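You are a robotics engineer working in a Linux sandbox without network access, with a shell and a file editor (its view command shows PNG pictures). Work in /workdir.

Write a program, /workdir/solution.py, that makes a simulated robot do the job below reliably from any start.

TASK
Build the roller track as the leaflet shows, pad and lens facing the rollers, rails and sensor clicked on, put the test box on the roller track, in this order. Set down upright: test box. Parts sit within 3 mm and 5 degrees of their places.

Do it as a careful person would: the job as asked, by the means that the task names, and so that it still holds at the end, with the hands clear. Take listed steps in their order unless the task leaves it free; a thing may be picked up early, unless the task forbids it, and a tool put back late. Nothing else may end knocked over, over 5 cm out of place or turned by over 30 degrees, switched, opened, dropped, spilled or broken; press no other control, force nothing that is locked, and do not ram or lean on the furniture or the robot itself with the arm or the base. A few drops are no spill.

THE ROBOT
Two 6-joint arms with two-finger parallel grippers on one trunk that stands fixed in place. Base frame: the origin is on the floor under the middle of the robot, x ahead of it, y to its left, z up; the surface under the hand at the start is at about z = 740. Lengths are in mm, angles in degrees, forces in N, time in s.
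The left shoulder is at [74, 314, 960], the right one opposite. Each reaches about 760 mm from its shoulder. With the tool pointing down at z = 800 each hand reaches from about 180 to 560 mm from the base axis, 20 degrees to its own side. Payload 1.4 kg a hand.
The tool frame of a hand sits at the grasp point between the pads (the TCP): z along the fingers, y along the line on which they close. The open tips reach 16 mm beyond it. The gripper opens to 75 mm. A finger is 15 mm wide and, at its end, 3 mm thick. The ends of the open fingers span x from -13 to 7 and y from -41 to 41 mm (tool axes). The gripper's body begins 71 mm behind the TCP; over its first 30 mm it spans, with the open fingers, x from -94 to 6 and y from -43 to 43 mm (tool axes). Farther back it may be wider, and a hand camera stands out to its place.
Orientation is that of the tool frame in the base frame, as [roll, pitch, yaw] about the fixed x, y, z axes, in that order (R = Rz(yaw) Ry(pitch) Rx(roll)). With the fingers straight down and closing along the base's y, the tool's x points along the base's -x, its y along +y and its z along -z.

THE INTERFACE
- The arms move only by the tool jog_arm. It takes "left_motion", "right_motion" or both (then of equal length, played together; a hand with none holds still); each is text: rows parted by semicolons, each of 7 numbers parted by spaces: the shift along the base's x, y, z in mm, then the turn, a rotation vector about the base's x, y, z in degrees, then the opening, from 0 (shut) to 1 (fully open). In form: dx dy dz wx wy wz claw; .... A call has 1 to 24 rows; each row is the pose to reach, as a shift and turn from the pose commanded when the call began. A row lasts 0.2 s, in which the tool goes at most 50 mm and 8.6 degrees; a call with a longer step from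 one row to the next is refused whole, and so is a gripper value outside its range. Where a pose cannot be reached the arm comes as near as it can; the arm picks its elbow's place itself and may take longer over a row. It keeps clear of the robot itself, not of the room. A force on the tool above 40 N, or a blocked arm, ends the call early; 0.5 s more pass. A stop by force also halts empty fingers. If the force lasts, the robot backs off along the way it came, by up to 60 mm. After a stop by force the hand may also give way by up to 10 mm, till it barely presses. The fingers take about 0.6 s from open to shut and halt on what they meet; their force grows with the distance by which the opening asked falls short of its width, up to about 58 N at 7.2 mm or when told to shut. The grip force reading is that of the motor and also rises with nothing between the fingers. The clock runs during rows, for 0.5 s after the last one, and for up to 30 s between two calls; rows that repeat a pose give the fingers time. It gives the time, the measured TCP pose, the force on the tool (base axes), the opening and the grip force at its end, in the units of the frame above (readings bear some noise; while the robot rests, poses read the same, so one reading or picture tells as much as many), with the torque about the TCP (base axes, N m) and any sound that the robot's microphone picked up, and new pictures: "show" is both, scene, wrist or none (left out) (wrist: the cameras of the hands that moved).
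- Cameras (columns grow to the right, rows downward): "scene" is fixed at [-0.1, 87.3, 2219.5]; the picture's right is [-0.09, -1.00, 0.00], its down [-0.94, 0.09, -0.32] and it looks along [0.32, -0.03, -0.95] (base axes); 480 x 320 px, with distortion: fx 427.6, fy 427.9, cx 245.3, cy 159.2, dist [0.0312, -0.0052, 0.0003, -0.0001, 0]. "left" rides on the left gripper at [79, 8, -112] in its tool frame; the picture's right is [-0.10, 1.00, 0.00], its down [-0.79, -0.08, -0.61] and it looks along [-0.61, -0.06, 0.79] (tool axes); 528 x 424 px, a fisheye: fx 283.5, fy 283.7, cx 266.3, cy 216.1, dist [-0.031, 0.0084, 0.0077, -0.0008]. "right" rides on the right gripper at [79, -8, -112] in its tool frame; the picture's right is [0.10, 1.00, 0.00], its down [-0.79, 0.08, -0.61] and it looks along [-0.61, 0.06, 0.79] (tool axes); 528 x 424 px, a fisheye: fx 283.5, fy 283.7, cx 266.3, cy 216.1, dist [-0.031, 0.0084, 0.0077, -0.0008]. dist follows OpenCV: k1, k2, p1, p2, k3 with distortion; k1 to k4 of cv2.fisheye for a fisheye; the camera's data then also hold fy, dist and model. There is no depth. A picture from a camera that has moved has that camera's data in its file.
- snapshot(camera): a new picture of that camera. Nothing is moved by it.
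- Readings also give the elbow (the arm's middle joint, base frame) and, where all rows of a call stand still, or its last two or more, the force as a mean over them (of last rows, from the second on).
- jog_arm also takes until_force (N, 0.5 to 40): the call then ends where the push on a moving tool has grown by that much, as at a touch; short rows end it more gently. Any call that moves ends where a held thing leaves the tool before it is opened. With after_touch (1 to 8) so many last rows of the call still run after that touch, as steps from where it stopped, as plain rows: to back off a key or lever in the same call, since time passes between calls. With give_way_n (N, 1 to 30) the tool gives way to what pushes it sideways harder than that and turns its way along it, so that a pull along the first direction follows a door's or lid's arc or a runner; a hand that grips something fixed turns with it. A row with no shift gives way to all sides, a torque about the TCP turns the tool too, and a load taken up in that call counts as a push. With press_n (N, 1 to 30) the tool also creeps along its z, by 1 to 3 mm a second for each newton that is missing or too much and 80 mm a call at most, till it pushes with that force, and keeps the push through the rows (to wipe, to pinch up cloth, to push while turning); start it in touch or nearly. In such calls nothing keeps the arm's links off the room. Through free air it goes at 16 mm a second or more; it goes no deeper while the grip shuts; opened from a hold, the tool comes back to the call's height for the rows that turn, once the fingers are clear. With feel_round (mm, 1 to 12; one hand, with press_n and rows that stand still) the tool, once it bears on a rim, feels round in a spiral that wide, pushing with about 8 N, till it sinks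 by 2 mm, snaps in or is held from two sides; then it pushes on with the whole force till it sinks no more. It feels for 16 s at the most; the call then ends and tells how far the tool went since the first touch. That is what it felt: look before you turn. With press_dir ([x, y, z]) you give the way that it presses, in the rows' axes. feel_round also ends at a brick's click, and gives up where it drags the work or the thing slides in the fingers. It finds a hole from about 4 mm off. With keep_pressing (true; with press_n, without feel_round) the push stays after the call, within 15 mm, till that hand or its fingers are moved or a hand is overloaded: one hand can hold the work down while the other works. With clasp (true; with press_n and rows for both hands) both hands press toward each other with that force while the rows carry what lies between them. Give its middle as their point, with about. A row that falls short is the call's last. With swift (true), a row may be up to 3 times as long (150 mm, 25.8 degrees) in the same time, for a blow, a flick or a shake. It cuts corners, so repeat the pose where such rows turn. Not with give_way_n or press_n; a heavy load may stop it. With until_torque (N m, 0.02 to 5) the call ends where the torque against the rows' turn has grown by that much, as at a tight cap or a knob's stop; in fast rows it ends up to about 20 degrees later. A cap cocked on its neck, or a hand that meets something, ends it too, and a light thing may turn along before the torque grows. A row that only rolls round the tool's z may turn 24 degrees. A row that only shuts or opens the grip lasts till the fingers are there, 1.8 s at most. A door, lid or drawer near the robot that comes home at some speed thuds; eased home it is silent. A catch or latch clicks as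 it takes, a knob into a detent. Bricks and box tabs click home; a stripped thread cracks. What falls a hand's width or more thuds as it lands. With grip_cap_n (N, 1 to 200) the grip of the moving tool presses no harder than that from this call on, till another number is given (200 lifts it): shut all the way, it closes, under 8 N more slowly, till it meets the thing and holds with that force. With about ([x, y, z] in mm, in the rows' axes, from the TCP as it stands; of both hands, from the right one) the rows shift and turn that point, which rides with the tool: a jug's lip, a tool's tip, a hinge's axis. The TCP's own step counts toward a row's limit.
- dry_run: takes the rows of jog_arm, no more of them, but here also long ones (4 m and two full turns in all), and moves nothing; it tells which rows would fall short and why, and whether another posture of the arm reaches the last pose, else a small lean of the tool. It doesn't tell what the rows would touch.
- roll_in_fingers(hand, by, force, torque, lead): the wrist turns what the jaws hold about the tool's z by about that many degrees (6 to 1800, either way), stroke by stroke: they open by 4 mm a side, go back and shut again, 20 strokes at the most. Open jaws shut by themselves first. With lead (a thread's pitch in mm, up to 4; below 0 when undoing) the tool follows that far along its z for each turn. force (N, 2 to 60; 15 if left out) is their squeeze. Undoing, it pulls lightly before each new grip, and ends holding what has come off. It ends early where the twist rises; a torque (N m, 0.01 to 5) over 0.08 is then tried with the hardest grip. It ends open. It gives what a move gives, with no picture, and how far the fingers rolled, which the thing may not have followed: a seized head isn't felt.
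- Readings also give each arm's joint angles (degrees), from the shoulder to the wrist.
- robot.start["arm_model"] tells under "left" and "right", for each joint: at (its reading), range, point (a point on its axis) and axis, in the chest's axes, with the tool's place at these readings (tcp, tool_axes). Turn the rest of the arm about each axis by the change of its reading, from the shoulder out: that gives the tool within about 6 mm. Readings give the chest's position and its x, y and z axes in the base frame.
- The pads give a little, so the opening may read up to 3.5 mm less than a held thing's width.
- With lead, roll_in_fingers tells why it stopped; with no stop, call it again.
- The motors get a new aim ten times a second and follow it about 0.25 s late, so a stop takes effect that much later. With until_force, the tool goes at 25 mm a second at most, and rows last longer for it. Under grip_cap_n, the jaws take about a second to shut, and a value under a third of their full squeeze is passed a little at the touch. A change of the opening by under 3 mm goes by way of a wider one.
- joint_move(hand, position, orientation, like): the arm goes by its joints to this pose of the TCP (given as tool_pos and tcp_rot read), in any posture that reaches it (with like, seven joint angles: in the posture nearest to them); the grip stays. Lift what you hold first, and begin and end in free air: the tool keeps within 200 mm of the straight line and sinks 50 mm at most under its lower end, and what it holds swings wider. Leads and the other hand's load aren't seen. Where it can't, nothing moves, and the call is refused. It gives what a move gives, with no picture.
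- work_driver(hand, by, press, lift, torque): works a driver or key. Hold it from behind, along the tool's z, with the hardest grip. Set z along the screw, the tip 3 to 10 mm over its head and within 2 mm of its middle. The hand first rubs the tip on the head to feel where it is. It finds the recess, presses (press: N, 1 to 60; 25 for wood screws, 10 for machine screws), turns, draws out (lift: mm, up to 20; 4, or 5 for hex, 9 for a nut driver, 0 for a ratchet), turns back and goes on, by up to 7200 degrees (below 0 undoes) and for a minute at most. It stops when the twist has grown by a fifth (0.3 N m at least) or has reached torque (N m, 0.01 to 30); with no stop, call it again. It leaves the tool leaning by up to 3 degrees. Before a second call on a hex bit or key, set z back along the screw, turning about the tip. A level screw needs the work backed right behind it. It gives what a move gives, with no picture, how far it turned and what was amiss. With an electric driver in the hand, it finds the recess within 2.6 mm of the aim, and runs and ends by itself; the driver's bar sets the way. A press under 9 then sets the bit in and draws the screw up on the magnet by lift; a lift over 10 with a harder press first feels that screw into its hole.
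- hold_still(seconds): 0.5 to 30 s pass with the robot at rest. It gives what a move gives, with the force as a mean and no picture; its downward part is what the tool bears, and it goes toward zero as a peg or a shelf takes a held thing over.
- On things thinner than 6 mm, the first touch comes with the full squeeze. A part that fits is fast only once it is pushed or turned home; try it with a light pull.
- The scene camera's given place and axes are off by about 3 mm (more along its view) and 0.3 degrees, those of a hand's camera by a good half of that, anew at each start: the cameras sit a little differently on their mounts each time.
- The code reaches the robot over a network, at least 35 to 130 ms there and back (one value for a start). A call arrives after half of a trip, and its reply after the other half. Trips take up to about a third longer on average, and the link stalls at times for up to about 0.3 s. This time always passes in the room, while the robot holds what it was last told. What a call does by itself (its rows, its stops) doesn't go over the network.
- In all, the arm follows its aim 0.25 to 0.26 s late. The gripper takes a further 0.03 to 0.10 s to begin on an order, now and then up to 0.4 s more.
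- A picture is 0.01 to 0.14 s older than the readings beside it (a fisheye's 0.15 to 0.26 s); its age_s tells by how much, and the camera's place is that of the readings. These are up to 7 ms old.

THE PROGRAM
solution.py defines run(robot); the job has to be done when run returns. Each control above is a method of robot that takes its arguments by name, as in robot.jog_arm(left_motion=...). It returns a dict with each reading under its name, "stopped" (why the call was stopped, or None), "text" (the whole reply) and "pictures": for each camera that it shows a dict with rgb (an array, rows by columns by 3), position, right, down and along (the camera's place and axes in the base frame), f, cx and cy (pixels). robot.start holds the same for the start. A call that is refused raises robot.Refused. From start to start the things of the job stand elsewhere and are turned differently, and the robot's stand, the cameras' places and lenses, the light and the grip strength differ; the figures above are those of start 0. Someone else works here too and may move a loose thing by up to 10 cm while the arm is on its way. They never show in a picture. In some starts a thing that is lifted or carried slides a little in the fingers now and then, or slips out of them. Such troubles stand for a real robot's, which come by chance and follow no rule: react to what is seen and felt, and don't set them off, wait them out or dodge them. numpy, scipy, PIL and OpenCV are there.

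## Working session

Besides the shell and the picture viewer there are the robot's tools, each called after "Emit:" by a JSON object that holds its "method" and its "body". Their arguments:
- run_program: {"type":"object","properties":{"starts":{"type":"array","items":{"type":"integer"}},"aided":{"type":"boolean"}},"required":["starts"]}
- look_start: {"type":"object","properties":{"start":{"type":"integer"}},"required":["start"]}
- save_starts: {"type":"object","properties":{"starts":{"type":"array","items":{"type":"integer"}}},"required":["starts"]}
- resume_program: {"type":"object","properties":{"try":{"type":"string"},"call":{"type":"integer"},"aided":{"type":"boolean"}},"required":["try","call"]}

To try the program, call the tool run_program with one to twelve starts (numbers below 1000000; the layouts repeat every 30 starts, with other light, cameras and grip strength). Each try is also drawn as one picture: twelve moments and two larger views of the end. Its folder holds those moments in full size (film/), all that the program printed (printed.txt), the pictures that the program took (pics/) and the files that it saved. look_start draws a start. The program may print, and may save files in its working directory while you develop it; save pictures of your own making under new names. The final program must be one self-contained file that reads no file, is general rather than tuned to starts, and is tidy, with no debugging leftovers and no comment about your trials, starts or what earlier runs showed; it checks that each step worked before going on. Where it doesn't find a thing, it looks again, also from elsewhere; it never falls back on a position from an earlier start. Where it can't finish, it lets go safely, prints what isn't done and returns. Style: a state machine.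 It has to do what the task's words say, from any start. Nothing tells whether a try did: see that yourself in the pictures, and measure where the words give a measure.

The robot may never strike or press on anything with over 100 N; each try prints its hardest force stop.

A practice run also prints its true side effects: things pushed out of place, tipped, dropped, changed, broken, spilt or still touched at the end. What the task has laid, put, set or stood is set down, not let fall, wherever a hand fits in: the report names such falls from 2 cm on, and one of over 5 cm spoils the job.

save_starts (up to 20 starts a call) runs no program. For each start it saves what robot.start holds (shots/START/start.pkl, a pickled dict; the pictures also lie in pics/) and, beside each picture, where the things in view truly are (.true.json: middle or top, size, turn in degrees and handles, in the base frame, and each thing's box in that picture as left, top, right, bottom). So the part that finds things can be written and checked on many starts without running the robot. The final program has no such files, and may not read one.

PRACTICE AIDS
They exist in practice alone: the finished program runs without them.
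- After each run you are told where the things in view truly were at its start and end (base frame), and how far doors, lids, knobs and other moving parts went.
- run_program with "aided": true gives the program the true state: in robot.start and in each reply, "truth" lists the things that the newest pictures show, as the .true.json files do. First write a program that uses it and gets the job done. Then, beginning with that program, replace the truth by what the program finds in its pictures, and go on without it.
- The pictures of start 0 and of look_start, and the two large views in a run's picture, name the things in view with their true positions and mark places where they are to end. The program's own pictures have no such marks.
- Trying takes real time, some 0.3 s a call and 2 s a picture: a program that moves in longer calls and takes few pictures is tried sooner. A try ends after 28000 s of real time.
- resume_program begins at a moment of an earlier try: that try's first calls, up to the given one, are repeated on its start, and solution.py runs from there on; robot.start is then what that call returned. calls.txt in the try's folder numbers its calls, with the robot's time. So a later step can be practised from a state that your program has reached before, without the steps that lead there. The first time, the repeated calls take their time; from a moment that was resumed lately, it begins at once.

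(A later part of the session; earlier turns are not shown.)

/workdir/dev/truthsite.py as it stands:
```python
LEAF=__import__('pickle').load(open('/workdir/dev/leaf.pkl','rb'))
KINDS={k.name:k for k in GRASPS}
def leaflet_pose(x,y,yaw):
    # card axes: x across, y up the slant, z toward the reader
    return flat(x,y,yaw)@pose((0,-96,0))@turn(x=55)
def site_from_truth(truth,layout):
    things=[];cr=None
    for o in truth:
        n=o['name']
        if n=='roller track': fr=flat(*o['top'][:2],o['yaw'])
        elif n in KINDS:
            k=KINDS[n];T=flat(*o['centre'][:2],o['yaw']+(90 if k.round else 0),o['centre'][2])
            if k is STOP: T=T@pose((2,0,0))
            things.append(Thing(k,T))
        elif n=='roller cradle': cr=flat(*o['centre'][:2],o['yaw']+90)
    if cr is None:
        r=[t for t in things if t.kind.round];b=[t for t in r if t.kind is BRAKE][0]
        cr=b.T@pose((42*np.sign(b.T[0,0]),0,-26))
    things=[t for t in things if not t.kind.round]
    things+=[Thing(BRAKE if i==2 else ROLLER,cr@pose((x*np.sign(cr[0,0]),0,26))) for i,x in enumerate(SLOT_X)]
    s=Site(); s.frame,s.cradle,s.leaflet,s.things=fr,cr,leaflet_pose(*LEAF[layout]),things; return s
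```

Emit:
{"method": "run_program", "body": {"starts": [331,332,333,334,335,336,337,338,339,340,341,372]}}

```text
start 331: the program ran to its end; ended at 499 s after 383 calls; force stops 0; side effects: none; picture: runs/050_start331/film.png
truly, at the start (base frame, mm): track roller middle [355.0, 254.0, 766.0], turned -153.0 degrees; track roller middle [392.0, 273.0, 766.0], turned -153.0 degrees; track roller middle [467.0, 311.0, 766.0], turned -153.0 degrees; track roller middle [504.0, 331.0, 766.0], turned -153.0 degrees; track roller middle [541.0, 350.0, 766.0], turned -153.0 degrees; brake roller middle [429.0, 292.0, 766.0], turned -153.0 degrees; track roller middle [579.0, 369.0, 766.0], turned -153.0 degrees; end stop middle [597.0, -441.0, 771.0], turned -118.0 degrees; guide rail middle [292.0, -12.0, 753.0], turned 103.0 degrees; guide rail middle [213.0, -123.0, 753.0], turned -90.0 degrees; photo sensor middle [317.0, -238.0, 765.0], turned -38.0 degrees; test box middle [345.0, -405.0, 775.0], turned 113.0 degrees; roller track top [455.0, -41.0, 796.0], turned -90.0 degrees; roller cradle middle [466.0, 311.0, 754.0], turned -63.0 degrees
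truly, at the end (base frame, mm): track roller middle [453.0, -167.0, 784.0], turned -90.0 degrees; track roller middle [454.0, -83.0, 784.0], turned -90.0 degrees; track roller middle [454.0, -41.0, 784.0], turned -90.0 degrees; track roller middle [454.0, 1.0, 784.0], turned -90.0 degrees; track roller middle [455.0, 43.0, 784.0], turned -90.0 degrees; brake roller middle [453.0, -126.0, 784.0], turned -90.0 degrees; track roller middle [455.0, 85.0, 784.0], turned 90.0 degrees; end stop middle [456.0, -200.0, 799.0], turned -90.0 degrees; guide rail middle [522.0, -41.0, 811.0], turned 90.0 degrees; guide rail middle [388.0, -41.0, 811.0], turned -90.0 degrees; photo sensor middle [555.0, -104.0, 823.0], turned -90.0 degrees; test box middle [454.0, -41.0, 831.0], turned -90.0 degrees; roller track top [455.0, -41.0, 796.0], turned -90.0 degrees
The track is built and the test box is on it.

start 332: the program ran to its end; ended at 721 s after 526 calls; force stops 0; side effects: none; picture: runs/050_start332/film.png
truly, at the start (base frame, mm): track roller middle [375.0, 442.0, 766.0], turned 173.0 degrees; track roller middle [417.0, 437.0, 766.0], turned 173.0 degrees; track roller middle [500.0, 427.0, 766.0], turned 173.0 degrees; track roller middle [542.0, 422.0, 766.0], turned 173.0 degrees; track roller middle [584.0, 417.0, 766.0], turned 173.0 degrees; brake roller middle [458.0, 432.0, 766.0], turned 173.0 degrees; track roller middle [625.0, 412.0, 766.0], turned 173.0 degrees; end stop middle [754.0, -204.0, 771.0], turned -119.0 degrees; guide rail middle [347.0, 89.0, 753.0], turned -95.0 degrees; guide rail middle [437.0, 109.0, 753.0], turned -89.0 degrees; photo sensor middle [548.0, -211.0, 765.0], turned 97.0 degrees; test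 box middle [416.0, -203.0, 775.0], turned -104.0 degrees; roller track top [555.0, 109.0, 796.0], turned -90.0 degrees; roller cradle middle [499.0, 427.0, 754.0], turned -97.0 degrees
truly, at the end (base frame, mm): track roller middle [553.0, -17.0, 784.0], turned -90.0 degrees; track roller middle [554.0, 67.0, 784.0], turned 90.0 degrees; track roller middle [555.0, 109.0, 784.0], turned -90.0 degrees; track roller middle [554.0, 151.0, 784.0], turned 90.0 degrees; track roller middle [555.0, 193.0, 784.0], turned 90.0 degrees; brake roller middle [553.0, 25.0, 784.0], turned 90.0 degrees; track roller middle [556.0, 235.0, 784.0], turned 90.0 degrees; end stop middle [558.0, -50.0, 799.0], turned -90.0 degrees; guide rail middle [622.0, 109.0, 811.0], turned -90.0 degrees; guide rail middle [488.0, 109.0, 811.0], turned -90.0 degrees; photo sensor middle [655.0, 46.0, 823.0], turned -89.0 degrees; test box middle [555.0, 110.0, 831.0], turned -90.0 degrees
grasp: the grip is 58.0 mm wide, not 55
The track is built and the test box is on it.

start 333: the program ran to its end; ended at 530 s after 386 calls; force stops 0; side effects: none; picture: runs/050_start333/film.png
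truly, at the start (base frame, mm): track roller middle [276.0, 257.0, 766.0], turned -173.0 degrees; track roller middle [318.0, 261.0, 766.0], turned -173.0 degrees; track roller middle [401.0, 271.0, 766.0], turned -173.0 degrees; track roller middle [443.0, 276.0, 766.0], turned -173.0 degrees; track roller middle [484.0, 281.0, 766.0], turned -173.0 degrees; brake roller middle [359.0, 266.0, 766.0], turned -173.0 degrees; track roller middle [526.0, 285.0, 766.0], turned -173.0 degrees; end stop middle [559.0, -302.0, 771.0], turned -64.0 degrees; guide rail middle [248.0, -70.0, 753.0], turned 73.0 degrees; guide rail middle [316.0, 148.0, 753.0], turned 178.0 degrees; photo sensor middle [278.0, -421.0, 765.0], turned 57.0 degrees; test box middle [265.0, -296.0, 775.0], turned 163.0 degrees; roller track top [405.0, -41.0, 796.0], turned -90.0 degrees; roller cradle middle [400.0, 271.0, 754.0], turned -83.0 degrees
truly, at the end (base frame, mm): track roller middle [403.0, 85.0, 784.0], turned -90.0 degrees; track roller middle [405.0, -41.0, 784.0], turned -90.0 degrees; track roller middle [405.0, 1.0, 784.0], turned -90.0 degrees; track roller middle [403.0, -167.0, 784.0], turned -90.0 degrees; track roller middle [404.0, -83.0, 784.0], turned -90.0 degrees; brake roller middle [403.0, -125.0, 784.0], turned -90.0 degrees; track roller middle [404.0, 43.0, 784.0], turned -90.0 degrees; end stop middle [405.0, -200.0, 799.0], turned -90.0 degrees; guide rail middle [472.0, -41.0, 811.0], turned 90.0 degrees; guide rail middle [338.0, -41.0, 811.0], turned 90.0 degrees; photo sensor middle [505.0, -104.0, 823.0], turned -90.0 degrees; test box middle [406.0, -42.0, 831.0], turned -90.0 degrees; roller track top [405.0, -41.0, 796.0], turned -90.0 degrees
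The track is built and the test box is on it.

start 334: the program ran to its end; ended at 614 s after 439 calls; force stops 0; side effects: none; picture: runs/050_start334/film.png
truly, at the start (base frame, mm): track roller middle [247.0, 192.0, 766.0], turned -174.0 degrees; track roller middle [288.0, 197.0, 766.0], turned -174.0 degrees; track roller middle [372.0, 206.0, 766.0], turned -174.0 degrees; track roller middle [413.0, 211.0, 766.0], turned -174.0 degrees; track roller middle [455.0, 215.0, 766.0], turned -174.0 degrees; brake roller middle [330.0, 201.0, 766.0], turned -174.0 degrees; track roller middle [497.0, 220.0, 766.0], turned -174.0 degrees; end stop middle [531.0, -401.0, 771.0], turned 28.0 degrees; guide rail middle [210.0, -167.0, 753.0], turned -92.0 degrees; guide rail middle [255.0, -74.0, 753.0], turned 92.0 degrees; photo sensor middle [401.0, -129.0, 765.0], turned 174.0 degrees; test box middle [381.0, -446.0, 775.0], turned 14.0 degrees; roller track top [405.0, -91.0, 796.0], turned -90.0 degrees; roller cradle middle [371.0, 206.0, 754.0], turned -84.0 degrees
truly, at the end (base frame, mm): track roller middle [404.0, 35.0, 784.0], turned -90.0 degrees; track roller middle [405.0, -7.0, 784.0], turned -90.0 degrees; track roller middle [403.0, -217.0, 784.0], turned -90.0 degrees; track roller middle [404.0, -49.0, 784.0], turned -90.0 degrees; track roller middle [404.0, -133.0, 784.0], turned -90.0 degrees; brake roller middle [403.0, -175.0, 784.0], turned 90.0 degrees; track roller middle [403.0, -91.0, 784.0], turned -90.0 degrees; end stop middle [406.0, -251.0, 799.0], turned -90.0 degrees; guide rail middle [338.0, -91.0, 811.0], turned -90.0 degrees; guide rail middle [472.0, -91.0, 811.0], turned 90.0 degrees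; photo sensor middle [505.0, -154.0, 823.0], turned -90.0 degrees; test box middle [404.0, -91.0, 831.0], turned 90.0 degrees; roller track top [405.0, -91.0, 796.0], turned -90.0 degrees
The track is built and the test box is on it.

start 335: the program ran to its end; ended at 551 s after 419 calls; force stops 0; side effects: none; picture: runs/050_start335/film.png
truly, at the start (base frame, mm): track roller middle [283.0, 211.0, 766.0], turned -171.0 degrees; track roller middle [325.0, 217.0, 766.0], turned -171.0 degrees; track roller middle [408.0, 230.0, 766.0], turned -171.0 degrees; track roller middle [449.0, 236.0, 766.0], turned -171.0 degrees; track roller middle [491.0, 242.0, 766.0], turned -171.0 degrees; brake roller middle [366.0, 223.0, 766.0], turned -171.0 degrees; track roller middle [532.0, 249.0, 766.0], turned -171.0 degrees; end stop middle [383.0, -435.0, 771.0], turned 79.0 degrees; guide rail middle [256.0, -146.0, 753.0], turned 96.0 degrees; guide rail middle [329.0, -137.0, 753.0], turned -92.0 degrees; photo sensor middle [632.0, -380.0, 765.0], turned -57.0 degrees; test box middle [454.0, -335.0, 775.0], turned 36.0 degrees; roller track top [455.0, -91.0, 796.0], turned -90.0 degrees; roller cradle middle [407.0, 230.0, 754.0], turned -81.0 degrees
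truly, at the end (base frame, mm): track roller middle [455.0, 35.0, 784.0], turned -90.0 degrees; track roller middle [453.0, -217.0, 784.0], turned 90.0 degrees; track roller middle [454.0, -133.0, 784.0], turned -90.0 degrees; track roller middle [454.0, -91.0, 784.0], turned -90.0 degrees; track roller middle [453.0, -49.0, 784.0], turned -90.0 degrees; brake roller middle [453.0, -175.0, 784.0], turned 90.0 degrees; track roller middle [454.0, -7.0, 784.0], turned -90.0 degrees; end stop middle [455.0, -250.0, 799.0], turned -90.0 degrees; guide rail middle [388.0, -91.0, 811.0], turned 90.0 degrees; guide rail middle [522.0, -91.0, 811.0], turned -90.0 degrees; photo sensor middle [555.0, -154.0, 823.0], turned -90.0 degrees; test box middle [455.0, -90.0, 831.0], turned 90.0 degrees; roller track top [455.0, -91.0, 796.0], turned -90.0 degrees
The track is built and the test box is on it.

start 336: the program ran to its end; ended at 571 s after 411 calls; force stops 0; side effects: none; picture: runs/050_start336/film.png
truly, at the start (base frame, mm): track roller middle [335.0, 168.0, 766.0], turned -162.0 degrees; track roller middle [375.0, 181.0, 766.0], turned -162.0 degrees; track roller middle [455.0, 206.0, 766.0], turned -162.0 degrees; track roller middle [495.0, 219.0, 766.0], turned -162.0 degrees; track roller middle [535.0, 232.0, 766.0], turned -162.0 degrees; brake roller middle [415.0, 193.0, 766.0], turned -162.0 degrees; track roller middle [575.0, 245.0, 766.0], turned -162.0 degrees; end stop middle [467.0, -105.0, 771.0], turned 3.0 degrees; guide rail middle [265.0, -432.0, 753.0], turned 88.0 degrees; guide rail middle [293.0, -97.0, 753.0], turned -98.0 degrees; photo sensor middle [594.0, -494.0, 765.0], turned -120.0 degrees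; test box middle [493.0, -343.0, 775.0], turned 100.0 degrees; roller track top [455.0, -91.0, 796.0], turned -90.0 degrees; roller cradle middle [455.0, 206.0, 754.0], turned -72.0 degrees; leaflet middle [703.0, -196.0, 873.0], turned -85.0 degrees
truly, at the end (base frame, mm): track roller middle [456.0, -217.0, 784.0], turned 90.0 degrees; track roller middle [454.0, -133.0, 784.0], turned -90.0 degrees; track roller middle [454.0, -91.0, 784.0], turned -90.0 degrees; track roller middle [454.0, -49.0, 784.0], turned -90.0 degrees; track roller middle [454.0, -7.0, 784.0], turned -90.0 degrees; brake roller middle [454.0, -175.0, 784.0], turned 90.0 degrees; track roller middle [455.0, 35.0, 784.0], turned -90.0 degrees; end stop middle [456.0, -251.0, 799.0], turned -90.0 degrees; guide rail middle [388.0, -91.0, 811.0], turned -90.0 degrees; guide rail middle [522.0, -91.0, 811.0], turned -90.0 degrees; photo sensor middle [555.0, -154.0, 823.0], turned -88.0 degrees; test box middle [454.0, -92.0, 831.0], turned -90.0 degrees; roller track top [455.0, -91.0, 796.0], turned -90.0 degrees
The track is built and the test box is on it.

start 337: the program ran to its end; ended at 673 s after 472 calls; force stops 0; side effects: none; picture: runs/050_start337/film.png
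truly, at the start (base frame, mm): track roller middle [418.0, 478.0, 766.0], turned 172.0 degrees; track roller middle [460.0, 472.0, 766.0], turned 172.0 degrees; track roller middle [543.0, 460.0, 766.0], turned 172.0 degrees; track roller middle [584.0, 454.0, 766.0], turned 172.0 degrees; track roller middle [626.0, 448.0, 766.0], turned 172.0 degrees; brake roller middle [501.0, 466.0, 766.0], turned 172.0 degrees; track roller middle [667.0, 442.0, 766.0], turned 172.0 degrees; end stop middle [545.0, -183.0, 771.0], turned 44.0 degrees; guide rail middle [323.0, 106.0, 753.0], turned 87.0 degrees; guide rail middle [377.0, 58.0, 753.0], turned -90.0 degrees; photo sensor middle [510.0, 96.0, 765.0], turned -138.0 degrees; test box middle [408.0, -222.0, 775.0], turned 51.0 degrees; roller track top [505.0, 109.0, 796.0], turned -90.0 degrees; roller cradle middle [542.0, 460.0, 754.0], turned -98.0 degrees
truly, at the end (base frame, mm): track roller middle [503.0, -17.0, 784.0], turned -90.0 degrees; track roller middle [503.0, 67.0, 784.0], turned 90.0 degrees; track roller middle [504.0, 109.0, 784.0], turned 90.0 degrees; track roller middle [504.0, 151.0, 784.0], turned 90.0 degrees; track roller middle [504.0, 193.0, 784.0], turned 90.0 degrees; brake roller middle [503.0, 25.0, 784.0], turned 90.0 degrees; track roller middle [504.0, 235.0, 784.0], turned -90.0 degrees; end stop middle [505.0, -50.0, 799.0], turned -90.0 degrees; guide rail middle [572.0, 109.0, 811.0], turned -90.0 degrees; guide rail middle [438.0, 109.0, 811.0], turned -90.0 degrees; photo sensor middle [605.0, 46.0, 823.0], turned -90.0 degrees; test box middle [505.0, 109.0, 831.0], turned 90.0 degrees
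The track is built and the test box is on it.

start 338: the program ran to its end; ended at 437 s after 282 calls; force stops 0; side effects: none; picture: runs/050_start338/film.png
truly, at the start (base frame, mm): track roller middle [293.0, 257.0, 766.0], turned 172.0 degrees; track roller middle [334.0, 252.0, 766.0], turned 172.0 degrees; track roller middle [418.0, 241.0, 766.0], turned 172.0 degrees; track roller middle [459.0, 235.0, 766.0], turned 172.0 degrees; track roller middle [501.0, 229.0, 766.0], turned 172.0 degrees; brake roller middle [376.0, 246.0, 766.0], turned 172.0 degrees; track roller middle [542.0, 224.0, 766.0], turned 172.0 degrees; end stop middle [301.0, -364.0, 771.0], turned -12.0 degrees; guide rail middle [242.0, -46.0, 753.0], turned 87.0 degrees; guide rail middle [293.0, -18.0, 753.0], turned -87.0 degrees; photo sensor middle [565.0, -260.0, 765.0], turned -38.0 degrees; test box middle [413.0, -504.0, 775.0], turned -46.0 degrees; roller track top [455.0, -41.0, 796.0], turned -90.0 degrees; roller cradle middle [417.0, 241.0, 754.0], turned -98.0 degrees
truly, at the end (base frame, mm): track roller middle [455.0, 43.0, 784.0], turned 90.0 degrees; track roller middle [455.0, 85.0, 784.0], turned 90.0 degrees; track roller middle [453.0, -167.0, 784.0], turned -90.0 degrees; track roller middle [455.0, -83.0, 784.0], turned -90.0 degrees; track roller middle [453.0, -41.0, 784.0], turned -90.0 degrees; brake roller middle [454.0, 1.0, 784.0], turned -90.0 degrees; track roller middle [543.0, 224.0, 766.0], turned 172.0 degrees; end stop middle [301.0, -364.0, 771.0], turned -12.0 degrees; guide rail middle [242.0, -46.0, 753.0], turned 87.0 degrees; guide rail middle [293.0, -18.0, 753.0], turned -87.0 degrees; photo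 sensor middle [565.0, -260.0, 765.0], turned -38.0 degrees; test box middle [413.0, -504.0, 775.0], turned -46.0 degrees; roller track top [455.0, -41.0, 796.0], turned -90.0 degrees
grasp: the cradle is not where it was
approach: the cradle is not where it was
Not done: brake roller, guide rail, guide rail, end stop, photo sensor, test box

start 339: the program ran to its end; ended at 570 s after 405 calls; force stops 0; side effects: none; picture: runs/050_start339/film.png
truly, at the start (base frame, mm): track roller middle [208.0, 349.0, 766.0], turned 171.0 degrees; track roller middle [250.0, 343.0, 766.0], turned 171.0 degrees; track roller middle [333.0, 330.0, 766.0], turned 171.0 degrees; track roller middle [375.0, 324.0, 766.0], turned 171.0 degrees; track roller middle [416.0, 317.0, 766.0], turned 171.0 degrees; brake roller middle [292.0, 336.0, 766.0], turned 171.0 degrees; track roller middle [458.0, 311.0, 766.0], turned 171.0 degrees; end stop middle [262.0, -279.0, 771.0], turned 174.0 degrees; guide rail middle [274.0, -23.0, 753.0], turned -84.0 degrees; guide rail middle [196.0, -10.0, 753.0], turned -89.0 degrees; photo sensor middle [467.0, -275.0, 765.0], turned 154.0 degrees; test box middle [441.0, -427.0, 775.0], turned -4.0 degrees; roller track top [405.0, 9.0, 796.0], turned -90.0 degrees; roller cradle middle [332.0, 330.0, 754.0], turned -99.0 degrees; leaflet middle [670.0, -28.0, 873.0], turned -102.0 degrees
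truly, at the end (base frame, mm): track roller middle [404.0, 135.0, 784.0], turned -90.0 degrees; track roller middle [406.0, 93.0, 784.0], turned 90.0 degrees; track roller middle [405.0, 51.0, 784.0], turned 90.0 degrees; track roller middle [403.0, -117.0, 784.0], turned -90.0 degrees; track roller middle [405.0, -33.0, 784.0], turned 90.0 degrees; brake roller middle [405.0, -75.0, 784.0], turned -90.0 degrees; track roller middle [404.0, 9.0, 784.0], turned 90.0 degrees; end stop middle [405.0, -150.0, 799.0], turned -90.0 degrees; guide rail middle [472.0, 9.0, 811.0], turned -90.0 degrees; guide rail middle [338.0, 9.0, 811.0], turned -90.0 degrees; photo sensor middle [505.0, -54.0, 823.0], turned -90.0 degrees; test box middle [405.0, 9.0, 831.0], turned 90.0 degrees; roller track top [405.0, 9.0, 796.0], turned -90.0 degrees; roller cradle middle [332.0, 330.0, 754.0], turned -99.0 degrees
The track is built and the test box is on it.

start 340: the program ran to its end; ended at 697 s after 521 calls; force stops 0; side effects: none; picture: runs/050_start340/film.png
truly, at the start (base frame, mm): track roller middle [395.0, 388.0, 766.0], turned -158.0 degrees; track roller middle [434.0, 403.0, 766.0], turned -158.0 degrees; track roller middle [512.0, 435.0, 766.0], turned -158.0 degrees; track roller middle [551.0, 450.0, 766.0], turned -158.0 degrees; track roller middle [590.0, 466.0, 766.0], turned -158.0 degrees; brake roller middle [473.0, 419.0, 766.0], turned -158.0 degrees; track roller middle [629.0, 481.0, 766.0], turned -158.0 degrees; end stop middle [463.0, -184.0, 771.0], turned 16.0 degrees; guide rail middle [305.0, -14.0, 753.0], turned -92.0 degrees; guide rail middle [369.0, 80.0, 753.0], turned -92.0 degrees; photo sensor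 middle [650.0, 37.0, 765.0], turned 175.0 degrees; test box middle [473.0, -366.0, 775.0], turned 163.0 degrees; roller track top [505.0, 109.0, 796.0], turned -90.0 degrees; roller cradle middle [511.0, 434.0, 754.0], turned -68.0 degrees
truly, at the end (base frame, mm): track roller middle [505.0, -17.0, 784.0], turned -90.0 degrees; track roller middle [505.0, 67.0, 784.0], turned -90.0 degrees; track roller middle [504.0, 108.0, 784.0], turned -90.0 degrees; track roller middle [504.0, 151.0, 784.0], turned -90.0 degrees; track roller middle [505.0, 193.0, 784.0], turned -90.0 degrees; brake roller middle [503.0, 25.0, 784.0], turned -90.0 degrees; track roller middle [505.0, 235.0, 784.0], turned 90.0 degrees; end stop middle [505.0, -51.0, 799.0], turned -90.0 degrees; guide rail middle [438.0, 109.0, 811.0], turned -90.0 degrees; guide rail middle [572.0, 109.0, 811.0], turned -90.0 degrees; photo sensor middle [605.0, 46.0, 823.0], turned -90.0 degrees; test box middle [504.0, 110.0, 831.0], turned 90.0 degrees
The track is built and the test box is on it.

start 341: the program ran to its end; ended at 848 s after 546 calls; force stops 0; side effects: none; picture: runs/050_start341/film.png
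truly, at the start (base frame, mm): track roller middle [392.0, 365.0, 766.0], turned 157.0 degrees; track roller middle [430.0, 348.0, 766.0], turned 157.0 degrees; track roller middle [507.0, 315.0, 766.0], turned 157.0 degrees; track roller middle [546.0, 298.0, 766.0], turned 157.0 degrees; track roller middle [584.0, 281.0, 766.0], turned 157.0 degrees; brake roller middle [469.0, 331.0, 766.0], turned 157.0 degrees; track roller middle [623.0, 265.0, 766.0], turned 157.0 degrees; end stop middle [528.0, 13.0, 771.0], turned 7.0 degrees; guide rail middle [306.0, -7.0, 753.0], turned -91.0 degrees; guide rail middle [370.0, -65.0, 753.0], turned 78.0 degrees; photo sensor middle [532.0, -282.0, 765.0], turned -139.0 degrees; test box middle [580.0, -441.0, 775.0], turned -1.0 degrees; roller track top [505.0, 9.0, 796.0], turned -90.0 degrees; roller cradle middle [507.0, 315.0, 754.0], turned -113.0 degrees
truly, at the end (base frame, mm): track roller middle [503.0, -117.0, 784.0], turned -90.0 degrees; track roller middle [504.0, -33.0, 784.0], turned -90.0 degrees; track roller middle [505.0, 9.0, 784.0], turned 90.0 degrees; track roller middle [503.0, 51.0, 784.0], turned -90.0 degrees; track roller middle [504.0, 93.0, 784.0], turned 90.0 degrees; brake roller middle [503.0, -75.0, 784.0], turned 90.0 degrees; track roller middle [504.0, 134.0, 784.0], turned 90.0 degrees; end stop middle [504.0, -150.0, 799.0], turned -90.0 degrees; guide rail middle [572.0, 9.0, 811.0], turned -90.0 degrees; guide rail middle [438.0, 9.0, 811.0], turned 90.0 degrees; photo sensor middle [605.0, -54.0, 823.0], turned -89.0 degrees; test box middle [506.0, 9.0, 831.0], turned 90.0 degrees
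verify: the end stop is not where it was
The test box is not in its place.
The track is built and the test box is on it.

start 372: the program ran to its end; ended at 576 s after 437 calls; force stops 0; side effects: none; picture: runs/050_start372/film.png
truly, at the start (base frame, mm): track roller middle [323.0, 171.0, 766.0], turned -180.0 degrees; track roller middle [365.0, 171.0, 766.0], turned -180.0 degrees; track roller middle [449.0, 171.0, 766.0], turned -180.0 degrees; track roller middle [491.0, 172.0, 766.0], turned -180.0 degrees; track roller middle [533.0, 172.0, 766.0], turned -180.0 degrees; brake roller middle [407.0, 171.0, 766.0], turned -180.0 degrees; track roller middle [575.0, 172.0, 766.0], turned -180.0 degrees; end stop middle [275.0, -497.0, 771.0], turned 144.0 degrees; guide rail middle [281.0, -69.0, 753.0], turned 73.0 degrees; guide rail middle [378.0, -387.0, 753.0], turned -177.0 degrees; photo sensor middle [671.0, -290.0, 765.0], turned -42.0 degrees; test box middle [466.0, -516.0, 775.0], turned 20.0 degrees; roller track top [455.0, -141.0, 796.0], turned -90.0 degrees; roller cradle middle [449.0, 171.0, 754.0], turned -90.0 degrees
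truly, at the end (base frame, mm): track roller middle [456.0, -267.0, 784.0], turned 90.0 degrees; track roller middle [453.0, -183.0, 784.0], turned 90.0 degrees; track roller middle [453.0, -141.0, 784.0], turned -90.0 degrees; track roller middle [453.0, -99.0, 784.0], turned -90.0 degrees; track roller middle [454.0, -57.0, 784.0], turned -90.0 degrees; brake roller middle [453.0, -225.0, 784.0], turned 90.0 degrees; track roller middle [454.0, -15.0, 784.0], turned -90.0 degrees; end stop middle [456.0, -300.0, 799.0], turned -90.0 degrees; guide rail middle [388.0, -141.0, 811.0], turned 90.0 degrees; guide rail middle [522.0, -141.0, 811.0], turned 90.0 degrees; photo sensor middle [555.0, -204.0, 823.0], turned -90.0 degrees; test box middle [454.0, -142.0, 831.0], turned 90.0 degrees; roller track top [455.0, -141.0, 796.0], turned -90.0 degrees
The track is built and the test box is on it.
```

```bash
cd /workdir; ls runs/050_start338/pics | grep png | wc -l; ls runs/050_start338/pics | head -30 | tr '\n' ' '; cat dev/load.py; cat dev/src/p6*
```

```text
72
000_left.json 000_left.png 000_right.json 000_right.png 000_scene.json 000_scene.png 004_scene.json 004_scene.png 010_left.json 010_left.png 014_left.json 014_left.png 021_right.json 021_right.png 026_right.json 026_right.png 030_right.json 030_right.png 036_left.json 036_left.png 039_left.json 039_left.png 044_left.json 044_left.png 053_left.json 053_left.png 057_left.json 057_left.png 060_left.json 060_left.png import os; os.environ['OMP_NUM_THREADS']='1';os.environ['OPENBLAS_NUM_THREADS']='1'
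import sys,pickle,json,glob,time; sys.path.insert(0,'/workdir/dev')
import view as vw
log=lambda *a:None
for _f in sorted(glob.glob('/workdir/dev/src/p*.py'))+['/workdir/dev/truthsite.py']: exec(compile(open(_f).read(),_f,'exec'))
np.set_printoptions(precision=2,suppress=True,linewidth=200)
def truth_of(s): return json.load(open(f'/workdir/shots/{s%30}/pics/000_scene.true.json'))['things']


# ---------------------------------------------------------------------------------------------
# Finding things anywhere on the table. A pattern is a list of layers (heights, weighted points):
# the points are laid over a map of the picture, as it would fall on planes at those heights.
# ---------------------------------------------------------------------------------------------

HUES = {'blue': (116, 40, 0.25), 'yellow': (-80, 14, 0.42), 'orange': (-33, 19, 0.4), 'brown': (-52, 19, 0.14),
        'green': (-140, 40, 0.2)}     # hue, its spread and the least saturation, all against the table's grey


def ramp(value, middle, width):
    return np.clip(0.5 + (value - middle) / width, 0, 1)


def colours(view):
    """For each colour that matters, how surely each pixel has it."""
    if view.colours:
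        return view.colours
    light = np.log((view.smooth + 4) / (view.grey + 4))
    red, blue = light[..., 0] - light[..., 1], light[..., 2] - light[..., 1]
    hue, saturation = np.degrees(np.arctan2(blue, red)), np.hypot(red, blue)
    maps = {name: ramp(-np.abs(hue - middle), -spread, 8) * ramp(saturation, least, least / 2)
            for name, (middle, spread, least) in HUES.items()}
    maps['dark'] = ramp(-light.max(2), 0.95, 0.3)
    maps['grey'] = ramp(-saturation, -0.25, 0.1)
    weakest, square = view.smooth.min(2), np.ones((21, 21))
    maps['ink'] = ramp(1 - weakest / np.maximum(cv2.morphologyEx(weakest, cv2.MORPH_CLOSE, square), 1), 0.22, 0.25)
    maps['bright'] = ramp(weakest / np.maximum(cv2.morphologyEx(weakest, cv2.MORPH_OPEN, square[:7, :7]), 1), 1.15, 0.3)
    view.colours.update(maps)
    return maps


def weighted(points, total):
    return np.c_[points, np.full(len(points), total / len(points))]


def patch(x0, x1, y0, y1, step=1.5):
    return grid(np.arange(x0 + step / 2, x1, step), np.arange(y0 + step / 2, y1, step))


def block_pattern(half, height, rim=9):
    """A block shows its colour all over its footprint, at every height, and not around it."""
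    x, y, z = half
    around = patch(-x - rim, x + rim, -y - rim, y + rim)
    around = around[(np.abs(around) > (x + 1, y + 1)).any(1)]
    return [((height - z + 2, height + z - 1), np.vstack([weighted(patch(-x, x, -y, y), 1), weighted(around, -0.6)]))]


def bars(x0, x1, ys, total, width=10):
    return weighted(np.vstack([patch(x0, x1, y - width / 2, y + width / 2) for y in ys]), total)


def leaflet_pattern():
    """The title and the eight drawings are inked, the rows between them are blank."""
    drawings = [a + offset for a in (-155, -52, 52, 155) for offset in span(28, 4)]
    gaps, row = [a + offset for a in (-103, 0, 103) for offset in span(4, 2)], span(200, 4)
    rows = [(272, row[row < 8], 0.2), (272, row[row > 30], -0.2), (290, row, -0.1), (218, row, -0.15),
            (180, drawings, 0.4), (138, row, -0.2), (102, row[row > -45], -0.15), (50, drawings, 0.4), (75, gaps, -0.1)]
    slant = np.radians(LEAFLET_SLANT)
    return [([b * np.sin(slant)], weighted(grid(a, [b * np.cos(slant)]), total)) for b, a, total in rows]


LEAFLET_SLANT = 55.0
FRAME_PATTERN = [([PLATE_TOP], np.vstack([bars(-156, 187, (-67, 67), 1), bars(-156, 187, (-48, 48), -0.5),
                                          bars(-186, -162, (-67, 67), -0.15), bars(193, 217, (-67, 67), -0.15)])),
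                 ([17], weighted(np.vstack([patch(x - 7, x + 7, -50, 50) for x in (-143, 135)]), 0.3))]
CRADLE_PATTERN = [([8, 28], np.vstack([bars(-145, 145, (-69, 69), 1, 14), bars(-145, 145, (-95, 95), -0.6),
                                       bars(-170, -150, (-69, 69), -0.2), bars(150, 170, (-69, 69), -0.2)]))]


def pattern_scores(view, image, pattern, yaws, area, cell):
    """The pattern's score at every yaw and every cell of an area (middle, reach), and the cells."""
    border = int(max(norm(points[:, :2]).max() for _, points in pattern) / cell) + 1
    xs, ys = (middle + span(reach + border * cell, cell) for middle, reach in zip(*area))
    cells = grid(xs, ys, [TABLE]).reshape(len(xs), len(ys), 3)
    size = fft.next_fast_len(len(xs), True), fft.next_fast_len(len(ys), True)
    spectra = np.zeros((len(yaws), size[0], size[1] // 2 + 1), np.complex64)
    for heights, points in pattern:
        planes = [view.pixels(cells + (0, 0, height)) for height in heights]
        layer = fft.rfft2(np.mean([sample(image, uv) * view.sees(uv) for uv in planes], 0, np.float32), size)
        for spectrum, yaw in zip(spectra, yaws):
            index = np.rint(-points[:, :2] @ rot((0, 0, yaw))[:2, :2].T / cell).astype(int)
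            kernel = np.bincount(np.ravel_multi_index(index.T, size, 'wrap'), points[:, 2], size[0] * size[1])
            spectrum += layer * fft.rfft2(kernel.reshape(size).astype(np.float32))
    inner = np.s_[border:len(xs) - border, border:len(ys) - border]
    return fft.irfft2(spectra, size)[(..., *inner)], cells[inner]


def match_pattern(view, image, pattern, yaws, area, count=1):
    """The best few places of a pattern as (score, pose on the table)."""
    scores, cells = pattern_scores(view, image, pattern, yaws, area, 5.0)
    found = []
    for _ in range(count):
        k, i, j = np.unravel_index(scores.argmax(), scores.shape)
        scores[:, norm(cells - cells[i, j]) < 15] = -1
        near = yaws[k] + (yaws[1] - yaws[0]) * span(1, 0.25)
        fine, places = pattern_scores(view, image, pattern, near, (cells[i, j, :2], (12, 12)), 2.0)
        k, i, j = np.unravel_index(fine.argmax(), fine.shape)
        found.append((float(fine.max()), flat(*places[i, j, :2], near[k])))
    return sorted(found, key=lambda result: -result[0])


def levelled(T, like):
    """T with the height and the tilt of another pose."""
    return displaced(like, difference(like, T) * [1, 1, 0, 0, 0, 1])


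def fit_on_table(view, shape, candidates):
    """Of some rough poses of a big shape, the one whose edges fit best, and that fit."""
    results = []
    for T in candidates:
        expected = inv(view.T) @ T
        fit = refine(view, shape, expected, expected, expected, (8, 8, 0.5, 0.1, 0.1, 3), sigmas=(2, 1.4, 1, 0.7, 0.7))
        results.append((levelled(view.T @ fit.M, T), fit))
    return max(results, key=lambda result: result[1].share)


def shown(view, M, points, others):
    """The pixels of points of a shape at pose M in camera axes, and which of them nothing else hides."""
    P = carry(M, points)
    free = view.sees(view.project(P))
    for other, M_other in others:
        free &= ~other.hides(inv(M_other)[:3, 3], carry(inv(M_other), P), 1.5)
    return view.project(P), free


def colour_share(view, kind, T, others=()):
    """How much of the picture's area that a part at pose T would fill has the part's colour."""
    M = inv(view.T) @ T
    uv, free = shown(view, M, kind.skin, others)
    eye = inv(M)[:3, 3]
    rays = eye - kind.skin
    areas = np.maximum((rays * kind.normals).sum(1), 0) / norm(rays) ** 3 * (free & ~kind.shape.hides(eye, kind.skin))
    share = sample(colours(view)[kind.colour], uv[None])[0] @ areas / max(areas.sum(), 1e-12)
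    log('      colour', kind.colour, round(share, 2), free.sum())
    return share


def mark_rating(view, kind, T, others=()):
    """From -0.5 to 0.5 for each mark in sight: how well it agrees with a pose."""
    M, rating = inv(view.T) @ T, 0
    for colour, points in kind.marks:
        uv, free = shown(view, M, points, others)
        free &= ~Shape([centred(*kind.half)]).hides(inv(M)[:3, 3], points, 1.3 if kind is STOP else -0.45)
        rating += (sample(colours(view)[colour], uv[None])[0] - 0.5) @ free / max(free.sum(), len(points) / 2)
    return rating


def block_of(thing, margin=0):
    return thing.T, -thing.kind.half - margin, thing.kind.half + margin


def known_blocks(site, but=None):
    """The blocks that fill all that is on the map and has a colour."""
    blocks = [(site.leaflet, (-212, 0, 0), (212, 297, 0)), (site.cradle, (-148, -81, 0), (148, 81, 38))]
    blocks += [block_of(thing, 3) for thing in site.things if thing is not but and thing.kind is not ROLLER]
    return [block for block in blocks if block[0] is not None and block[0] is not but]


def find_frame(view):
    found = match_pattern(view, colours(view)['bright'], FRAME_PATTERN, range(0, 360, 4), ((480, 0), (250, 400)), 3)
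    T, fit = fit_on_table(view, FRAME, [T @ flip for _, T in found for flip in (np.eye(4), flat(31, 0, 180, 0))])
    return T if fit.good(0.4, 200) else None


def find_leaflet(view):
    yaws, area = range(-135, -44, 6), ((650, 0), (300, 500))
    (score, T), = match_pattern(view, colours(view)['ink'], leaflet_pattern(), yaws, area)
    return T @ turn(x=LEAFLET_SLANT) if score > 0.25 else None


def find_cradle(view, area):
    (score, T), = match_pattern(view, colours(view)['brown'], CRADLE_PATTERN, range(-90, 90, 4), area)
    return T if score > 0.3 else None


def count_rollers(site, view):
    """Maps the rollers in the cradle; an empty slot shows wood."""
    for T in site.slots(site.cradle):
        uv = view.pixels(carry(T, grid([-3, 0, 3], span(45, 5), [2])))
        blue, brown = (sample(colours(view)[colour], uv[None]).mean() for colour in ('blue', 'brown'))
        kind = BRAKE if blue > 0.5 else ROLLER if brown < 0.4 else None
        if kind in site.missing() and view.sees(uv).mean() > 0.8:
            site.things.append(Thing(kind, T))


def find_block(view, kind, area, lie=None):
    """The score and the pose of the best place for a part by its colour. It stands unless a lie is given."""
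    lie = kind.lies[0] if lie is None else lie
    half, yaws = np.abs(np.rint(lie[:3, :3])) @ kind.half, range(0, 180, int(min(600 / kind.half.max(), 30)))
    pattern = block_pattern(half, lie[2, 3])
    (score, T), = match_pattern(view, colours(view)[kind.colour] - 0.35, pattern, yaws, area)
    return score, T @ lie


def take_stock(site, view):
    """Adds to the map what it lacks and the view shows."""
    if site.frame is None:
        site.frame = find_frame(view)
    if site.leaflet is None:
        site.leaflet = find_leaflet(view)
    if site.frame is None:
        return
    if site.cradle is None or any(kind.round for kind in site.missing()):
        T = find_cradle(view.without(known_blocks(site, site.cradle)), site.work_area())
        if T is not None and view.sees(view.pixels(np.array(site.slots(T))[:, :3, 3])).all():
            site.things = [thing for thing in site.things if not site.rests_in(site.cradle, thing)]
            site.cradle = T
            count_rollers(site, view)
    for kind in site.missing():
        if not kind.round:
            rest, dropped = view.without(known_blocks(site)), kind in site.dropped
            lies = kind.lies if dropped else kind.lies[:1]
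            score, T = max((find_block(rest, kind, site.work_area(), lie) for lie in lies), key=lambda found: found[0])
            log('found', kind.name, round(score, 2), T[:2, 3], round(yaw_of(T)))
            if score > (0.28 if dropped else 0.36):
                site.things.append(Thing(kind, T))
                if dropped:
                    site.things[-1].doubt()


# ---------------------------------------------------------------------------------------------
# Finding a part that has slipped out: it may stand, lie or lean anyhow
# ---------------------------------------------------------------------------------------------

def tiles_of(half):
    """The middles of tiles that cover a block, and their outward normals weighted by their areas."""
    counts = np.clip(np.rint(half / 2.5), 3, 16).astype(int)
    steps = [(2 * np.arange(n) + 1 - n) / n * h for n, h in zip(counts, half)]
    middles = np.vstack([grid(*steps[:axis], [-half[axis], half[axis]], *steps[axis + 1:]) for axis in range(3)])
    return middles, np.trunc(middles / half) * counts / half


class Hunt:
    """Seeks a part around its last place in one view, by its patch of colour and by what it can rest on."""
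    CELL, REACH = 5.0, 130

    def __init__(self, site, view, thing):
        self.view, self.kind, self.centre = view, thing.kind, np.r_[thing.T[:2, 3], TABLE]
        kind, obstacles, around = thing.kind, site.obstacles(thing), span(self.REACH + thing.kind.half.max(), self.CELL)
        near = obstacles.distances(self.centre[None], 0) < 1.4 * around[-1]
        cells = self.centre + grid(around, around, np.arange(-10, 130, self.CELL))
        self.corner, cells = cells[0], cells.reshape(len(around), len(around), -1, 3)
        self.room = np.array([obstacles.distances(row[..., None, :], 0, near).min(-1) for row in cells])

        solid = cells[(self.room < 0) & (cells[..., 2] > TABLE + 4) & view.sees(view.pixels(cells))]
        depths = np.full(view.free.shape, 9999, np.float32)
        np.minimum.at(depths, tuple(np.rint(view.pixels(solid)).astype(int).T[::-1]), norm(solid - view.T[:3, 3]))
        self.depths = cv2.erode(depths, np.ones((5, 5)))

        maps, unexplained = colours(view), view.without(known_blocks(site, thing)).free
        image = np.minimum(np.maximum(maps[kind.colour], 0.4 * maps['dark']) - 0.4, 0.1 + unexplained) * view.free
        self.image = np.pad(cv2.GaussianBlur(image.astype(np.float32), (0, 0), 1.5)[1:-1, 1:-1], 1)

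        hull = grid(*(np.linspace(-h, h, int(h / 5) + 2) for h in kind.half))
        self.hull, self.tiles = hull[(np.abs(hull) == kind.half).sum(1) > 1], tiles_of(kind.half)
        if kind is STOP:
            self.hull = np.vstack([self.hull, grid([-11], [-44, 0, 44], [-1, 25])])

    def unrest(self, T):
        """For a stack of poses: by how much the part lacks support or cuts into things."""
        points, sides = carry(T, self.hull), rot(np.arange(0, 360, 45)[:, None] * (0, 0, 1))[:, :, 0]
        gaps = ndimage.map_coordinates(self.room, ((points - self.corner) / self.CELL).T, order=1, mode='nearest').T
        on_side = (points - T[:, None, :3, 3]) @ sides.T > 0
        return np.maximum(np.where(on_side, gaps[..., None], 99).min(1).max(1), -gaps.min(1))

    def cover(self, T):
        """For a stack of poses: how much of its colour the part covers in the picture, less what else it covers."""
        points = carry(T, self.tiles[0])
        rays, uv = self.view.T[:3, 3] - points, self.view.pixels(points)
        areas = np.maximum((rays @ T[:, :3, :3] * self.tiles[1]).sum(-1), 0) / norm(rays) ** 3
        return (sample(self.image, uv) * (norm(rays) < sample(self.depths, uv) + 12) * areas).sum(-1)

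    def breed(self):
        """Random poses, bred toward those that cover much and can rest; with their scores, the best first."""
        kind, reach, random, herd = self.kind, self.REACH, np.random.default_rng(0), []
        levels = (0, 0, 0), (ROLLER_TOP, ROLLER_TOP, 0), (10, 35, 1.5), (35, 65, 1.5)
        for lie, (low, high, slant) in product(kind.lies[:2] + kind.lies[3:4], levels):
            places = self.centre + random.uniform((-reach, -reach, low), (reach, reach, high), (3000, 3))
            tilts = slant * kind.stride[3:] * random.normal(size=(3000, 3))
            T = pose(places, rot(random.uniform(0, 360, (3000, 1)) * (0, 0, 1))) @ lie @ pose(R=rot(tilts))
            herd += list(T[np.argsort(-self.cover(T))[:2]])
        herd, variance = np.array(herd), np.tile(np.diag(kind.stride ** 2), (len(herd), 1, 1))
        for strictness in np.geomspace(0.003, 0.03, 24):
            steps = random.normal(size=(len(herd), 70, 6)) @ np.linalg.cholesky(variance).swapaxes(1, 2)
            T = (herd[:, None] @ twist(steps)).reshape(-1, 4, 4)
            covers, unrest = self.cover(T), np.maximum(self.unrest(T) - 2, 0)
            scores = (covers / max(covers.max(), 1e-9) - strictness * unrest).reshape(len(herd), -1)
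            elite = np.take_along_axis(steps, np.argsort(-scores)[:, :10, None], 1)
            herd, variance = herd @ twist(elite.mean(1)), 0.55 * variance + 0.045 * elite.swapaxes(1, 2) @ elite
        return sorted(zip(scores.max(1), herd), key=lambda found: -found[0])

    def guesses(self):
        """The best few poses that differ, each rolled all round its length, which a patch of colour hardly tells."""
        kind, kept = self.kind, []

        def differ(A, B):
            return norm(A[:3, 3] - B[:3, 3]) > 6 or abs(kind.length @ (A.T @ B)[:3, :3] @ kind.length) < 0.97

        for score, T in self.breed():
            if len(kept) < 3 and all(differ(T, other) for _, other in kept):
                kept.append((score, T))
        return [(score, T @ turn(*roll * kind.length) @ turn(*flip * np.roll(kind.length, 1)))
                for score, T in kept for roll in np.arange(0, 360, 22.5) for flip in (0, 180)[:1 + kind.front]]


def rested(kind, T):
    """A pose, put exactly on the table if the part nearly stands or lies on it."""
    lie = kind.nearest_lie(T)
    exact = flat(*T[:2, 3], yaw_of(T @ inv(lie))) @ lie
    return exact if abs(T[2, 3] - exact[2, 3]) < 8 and np.abs(T[2, :3] - exact[2, :3]) @ kind.half < 8 else T
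```

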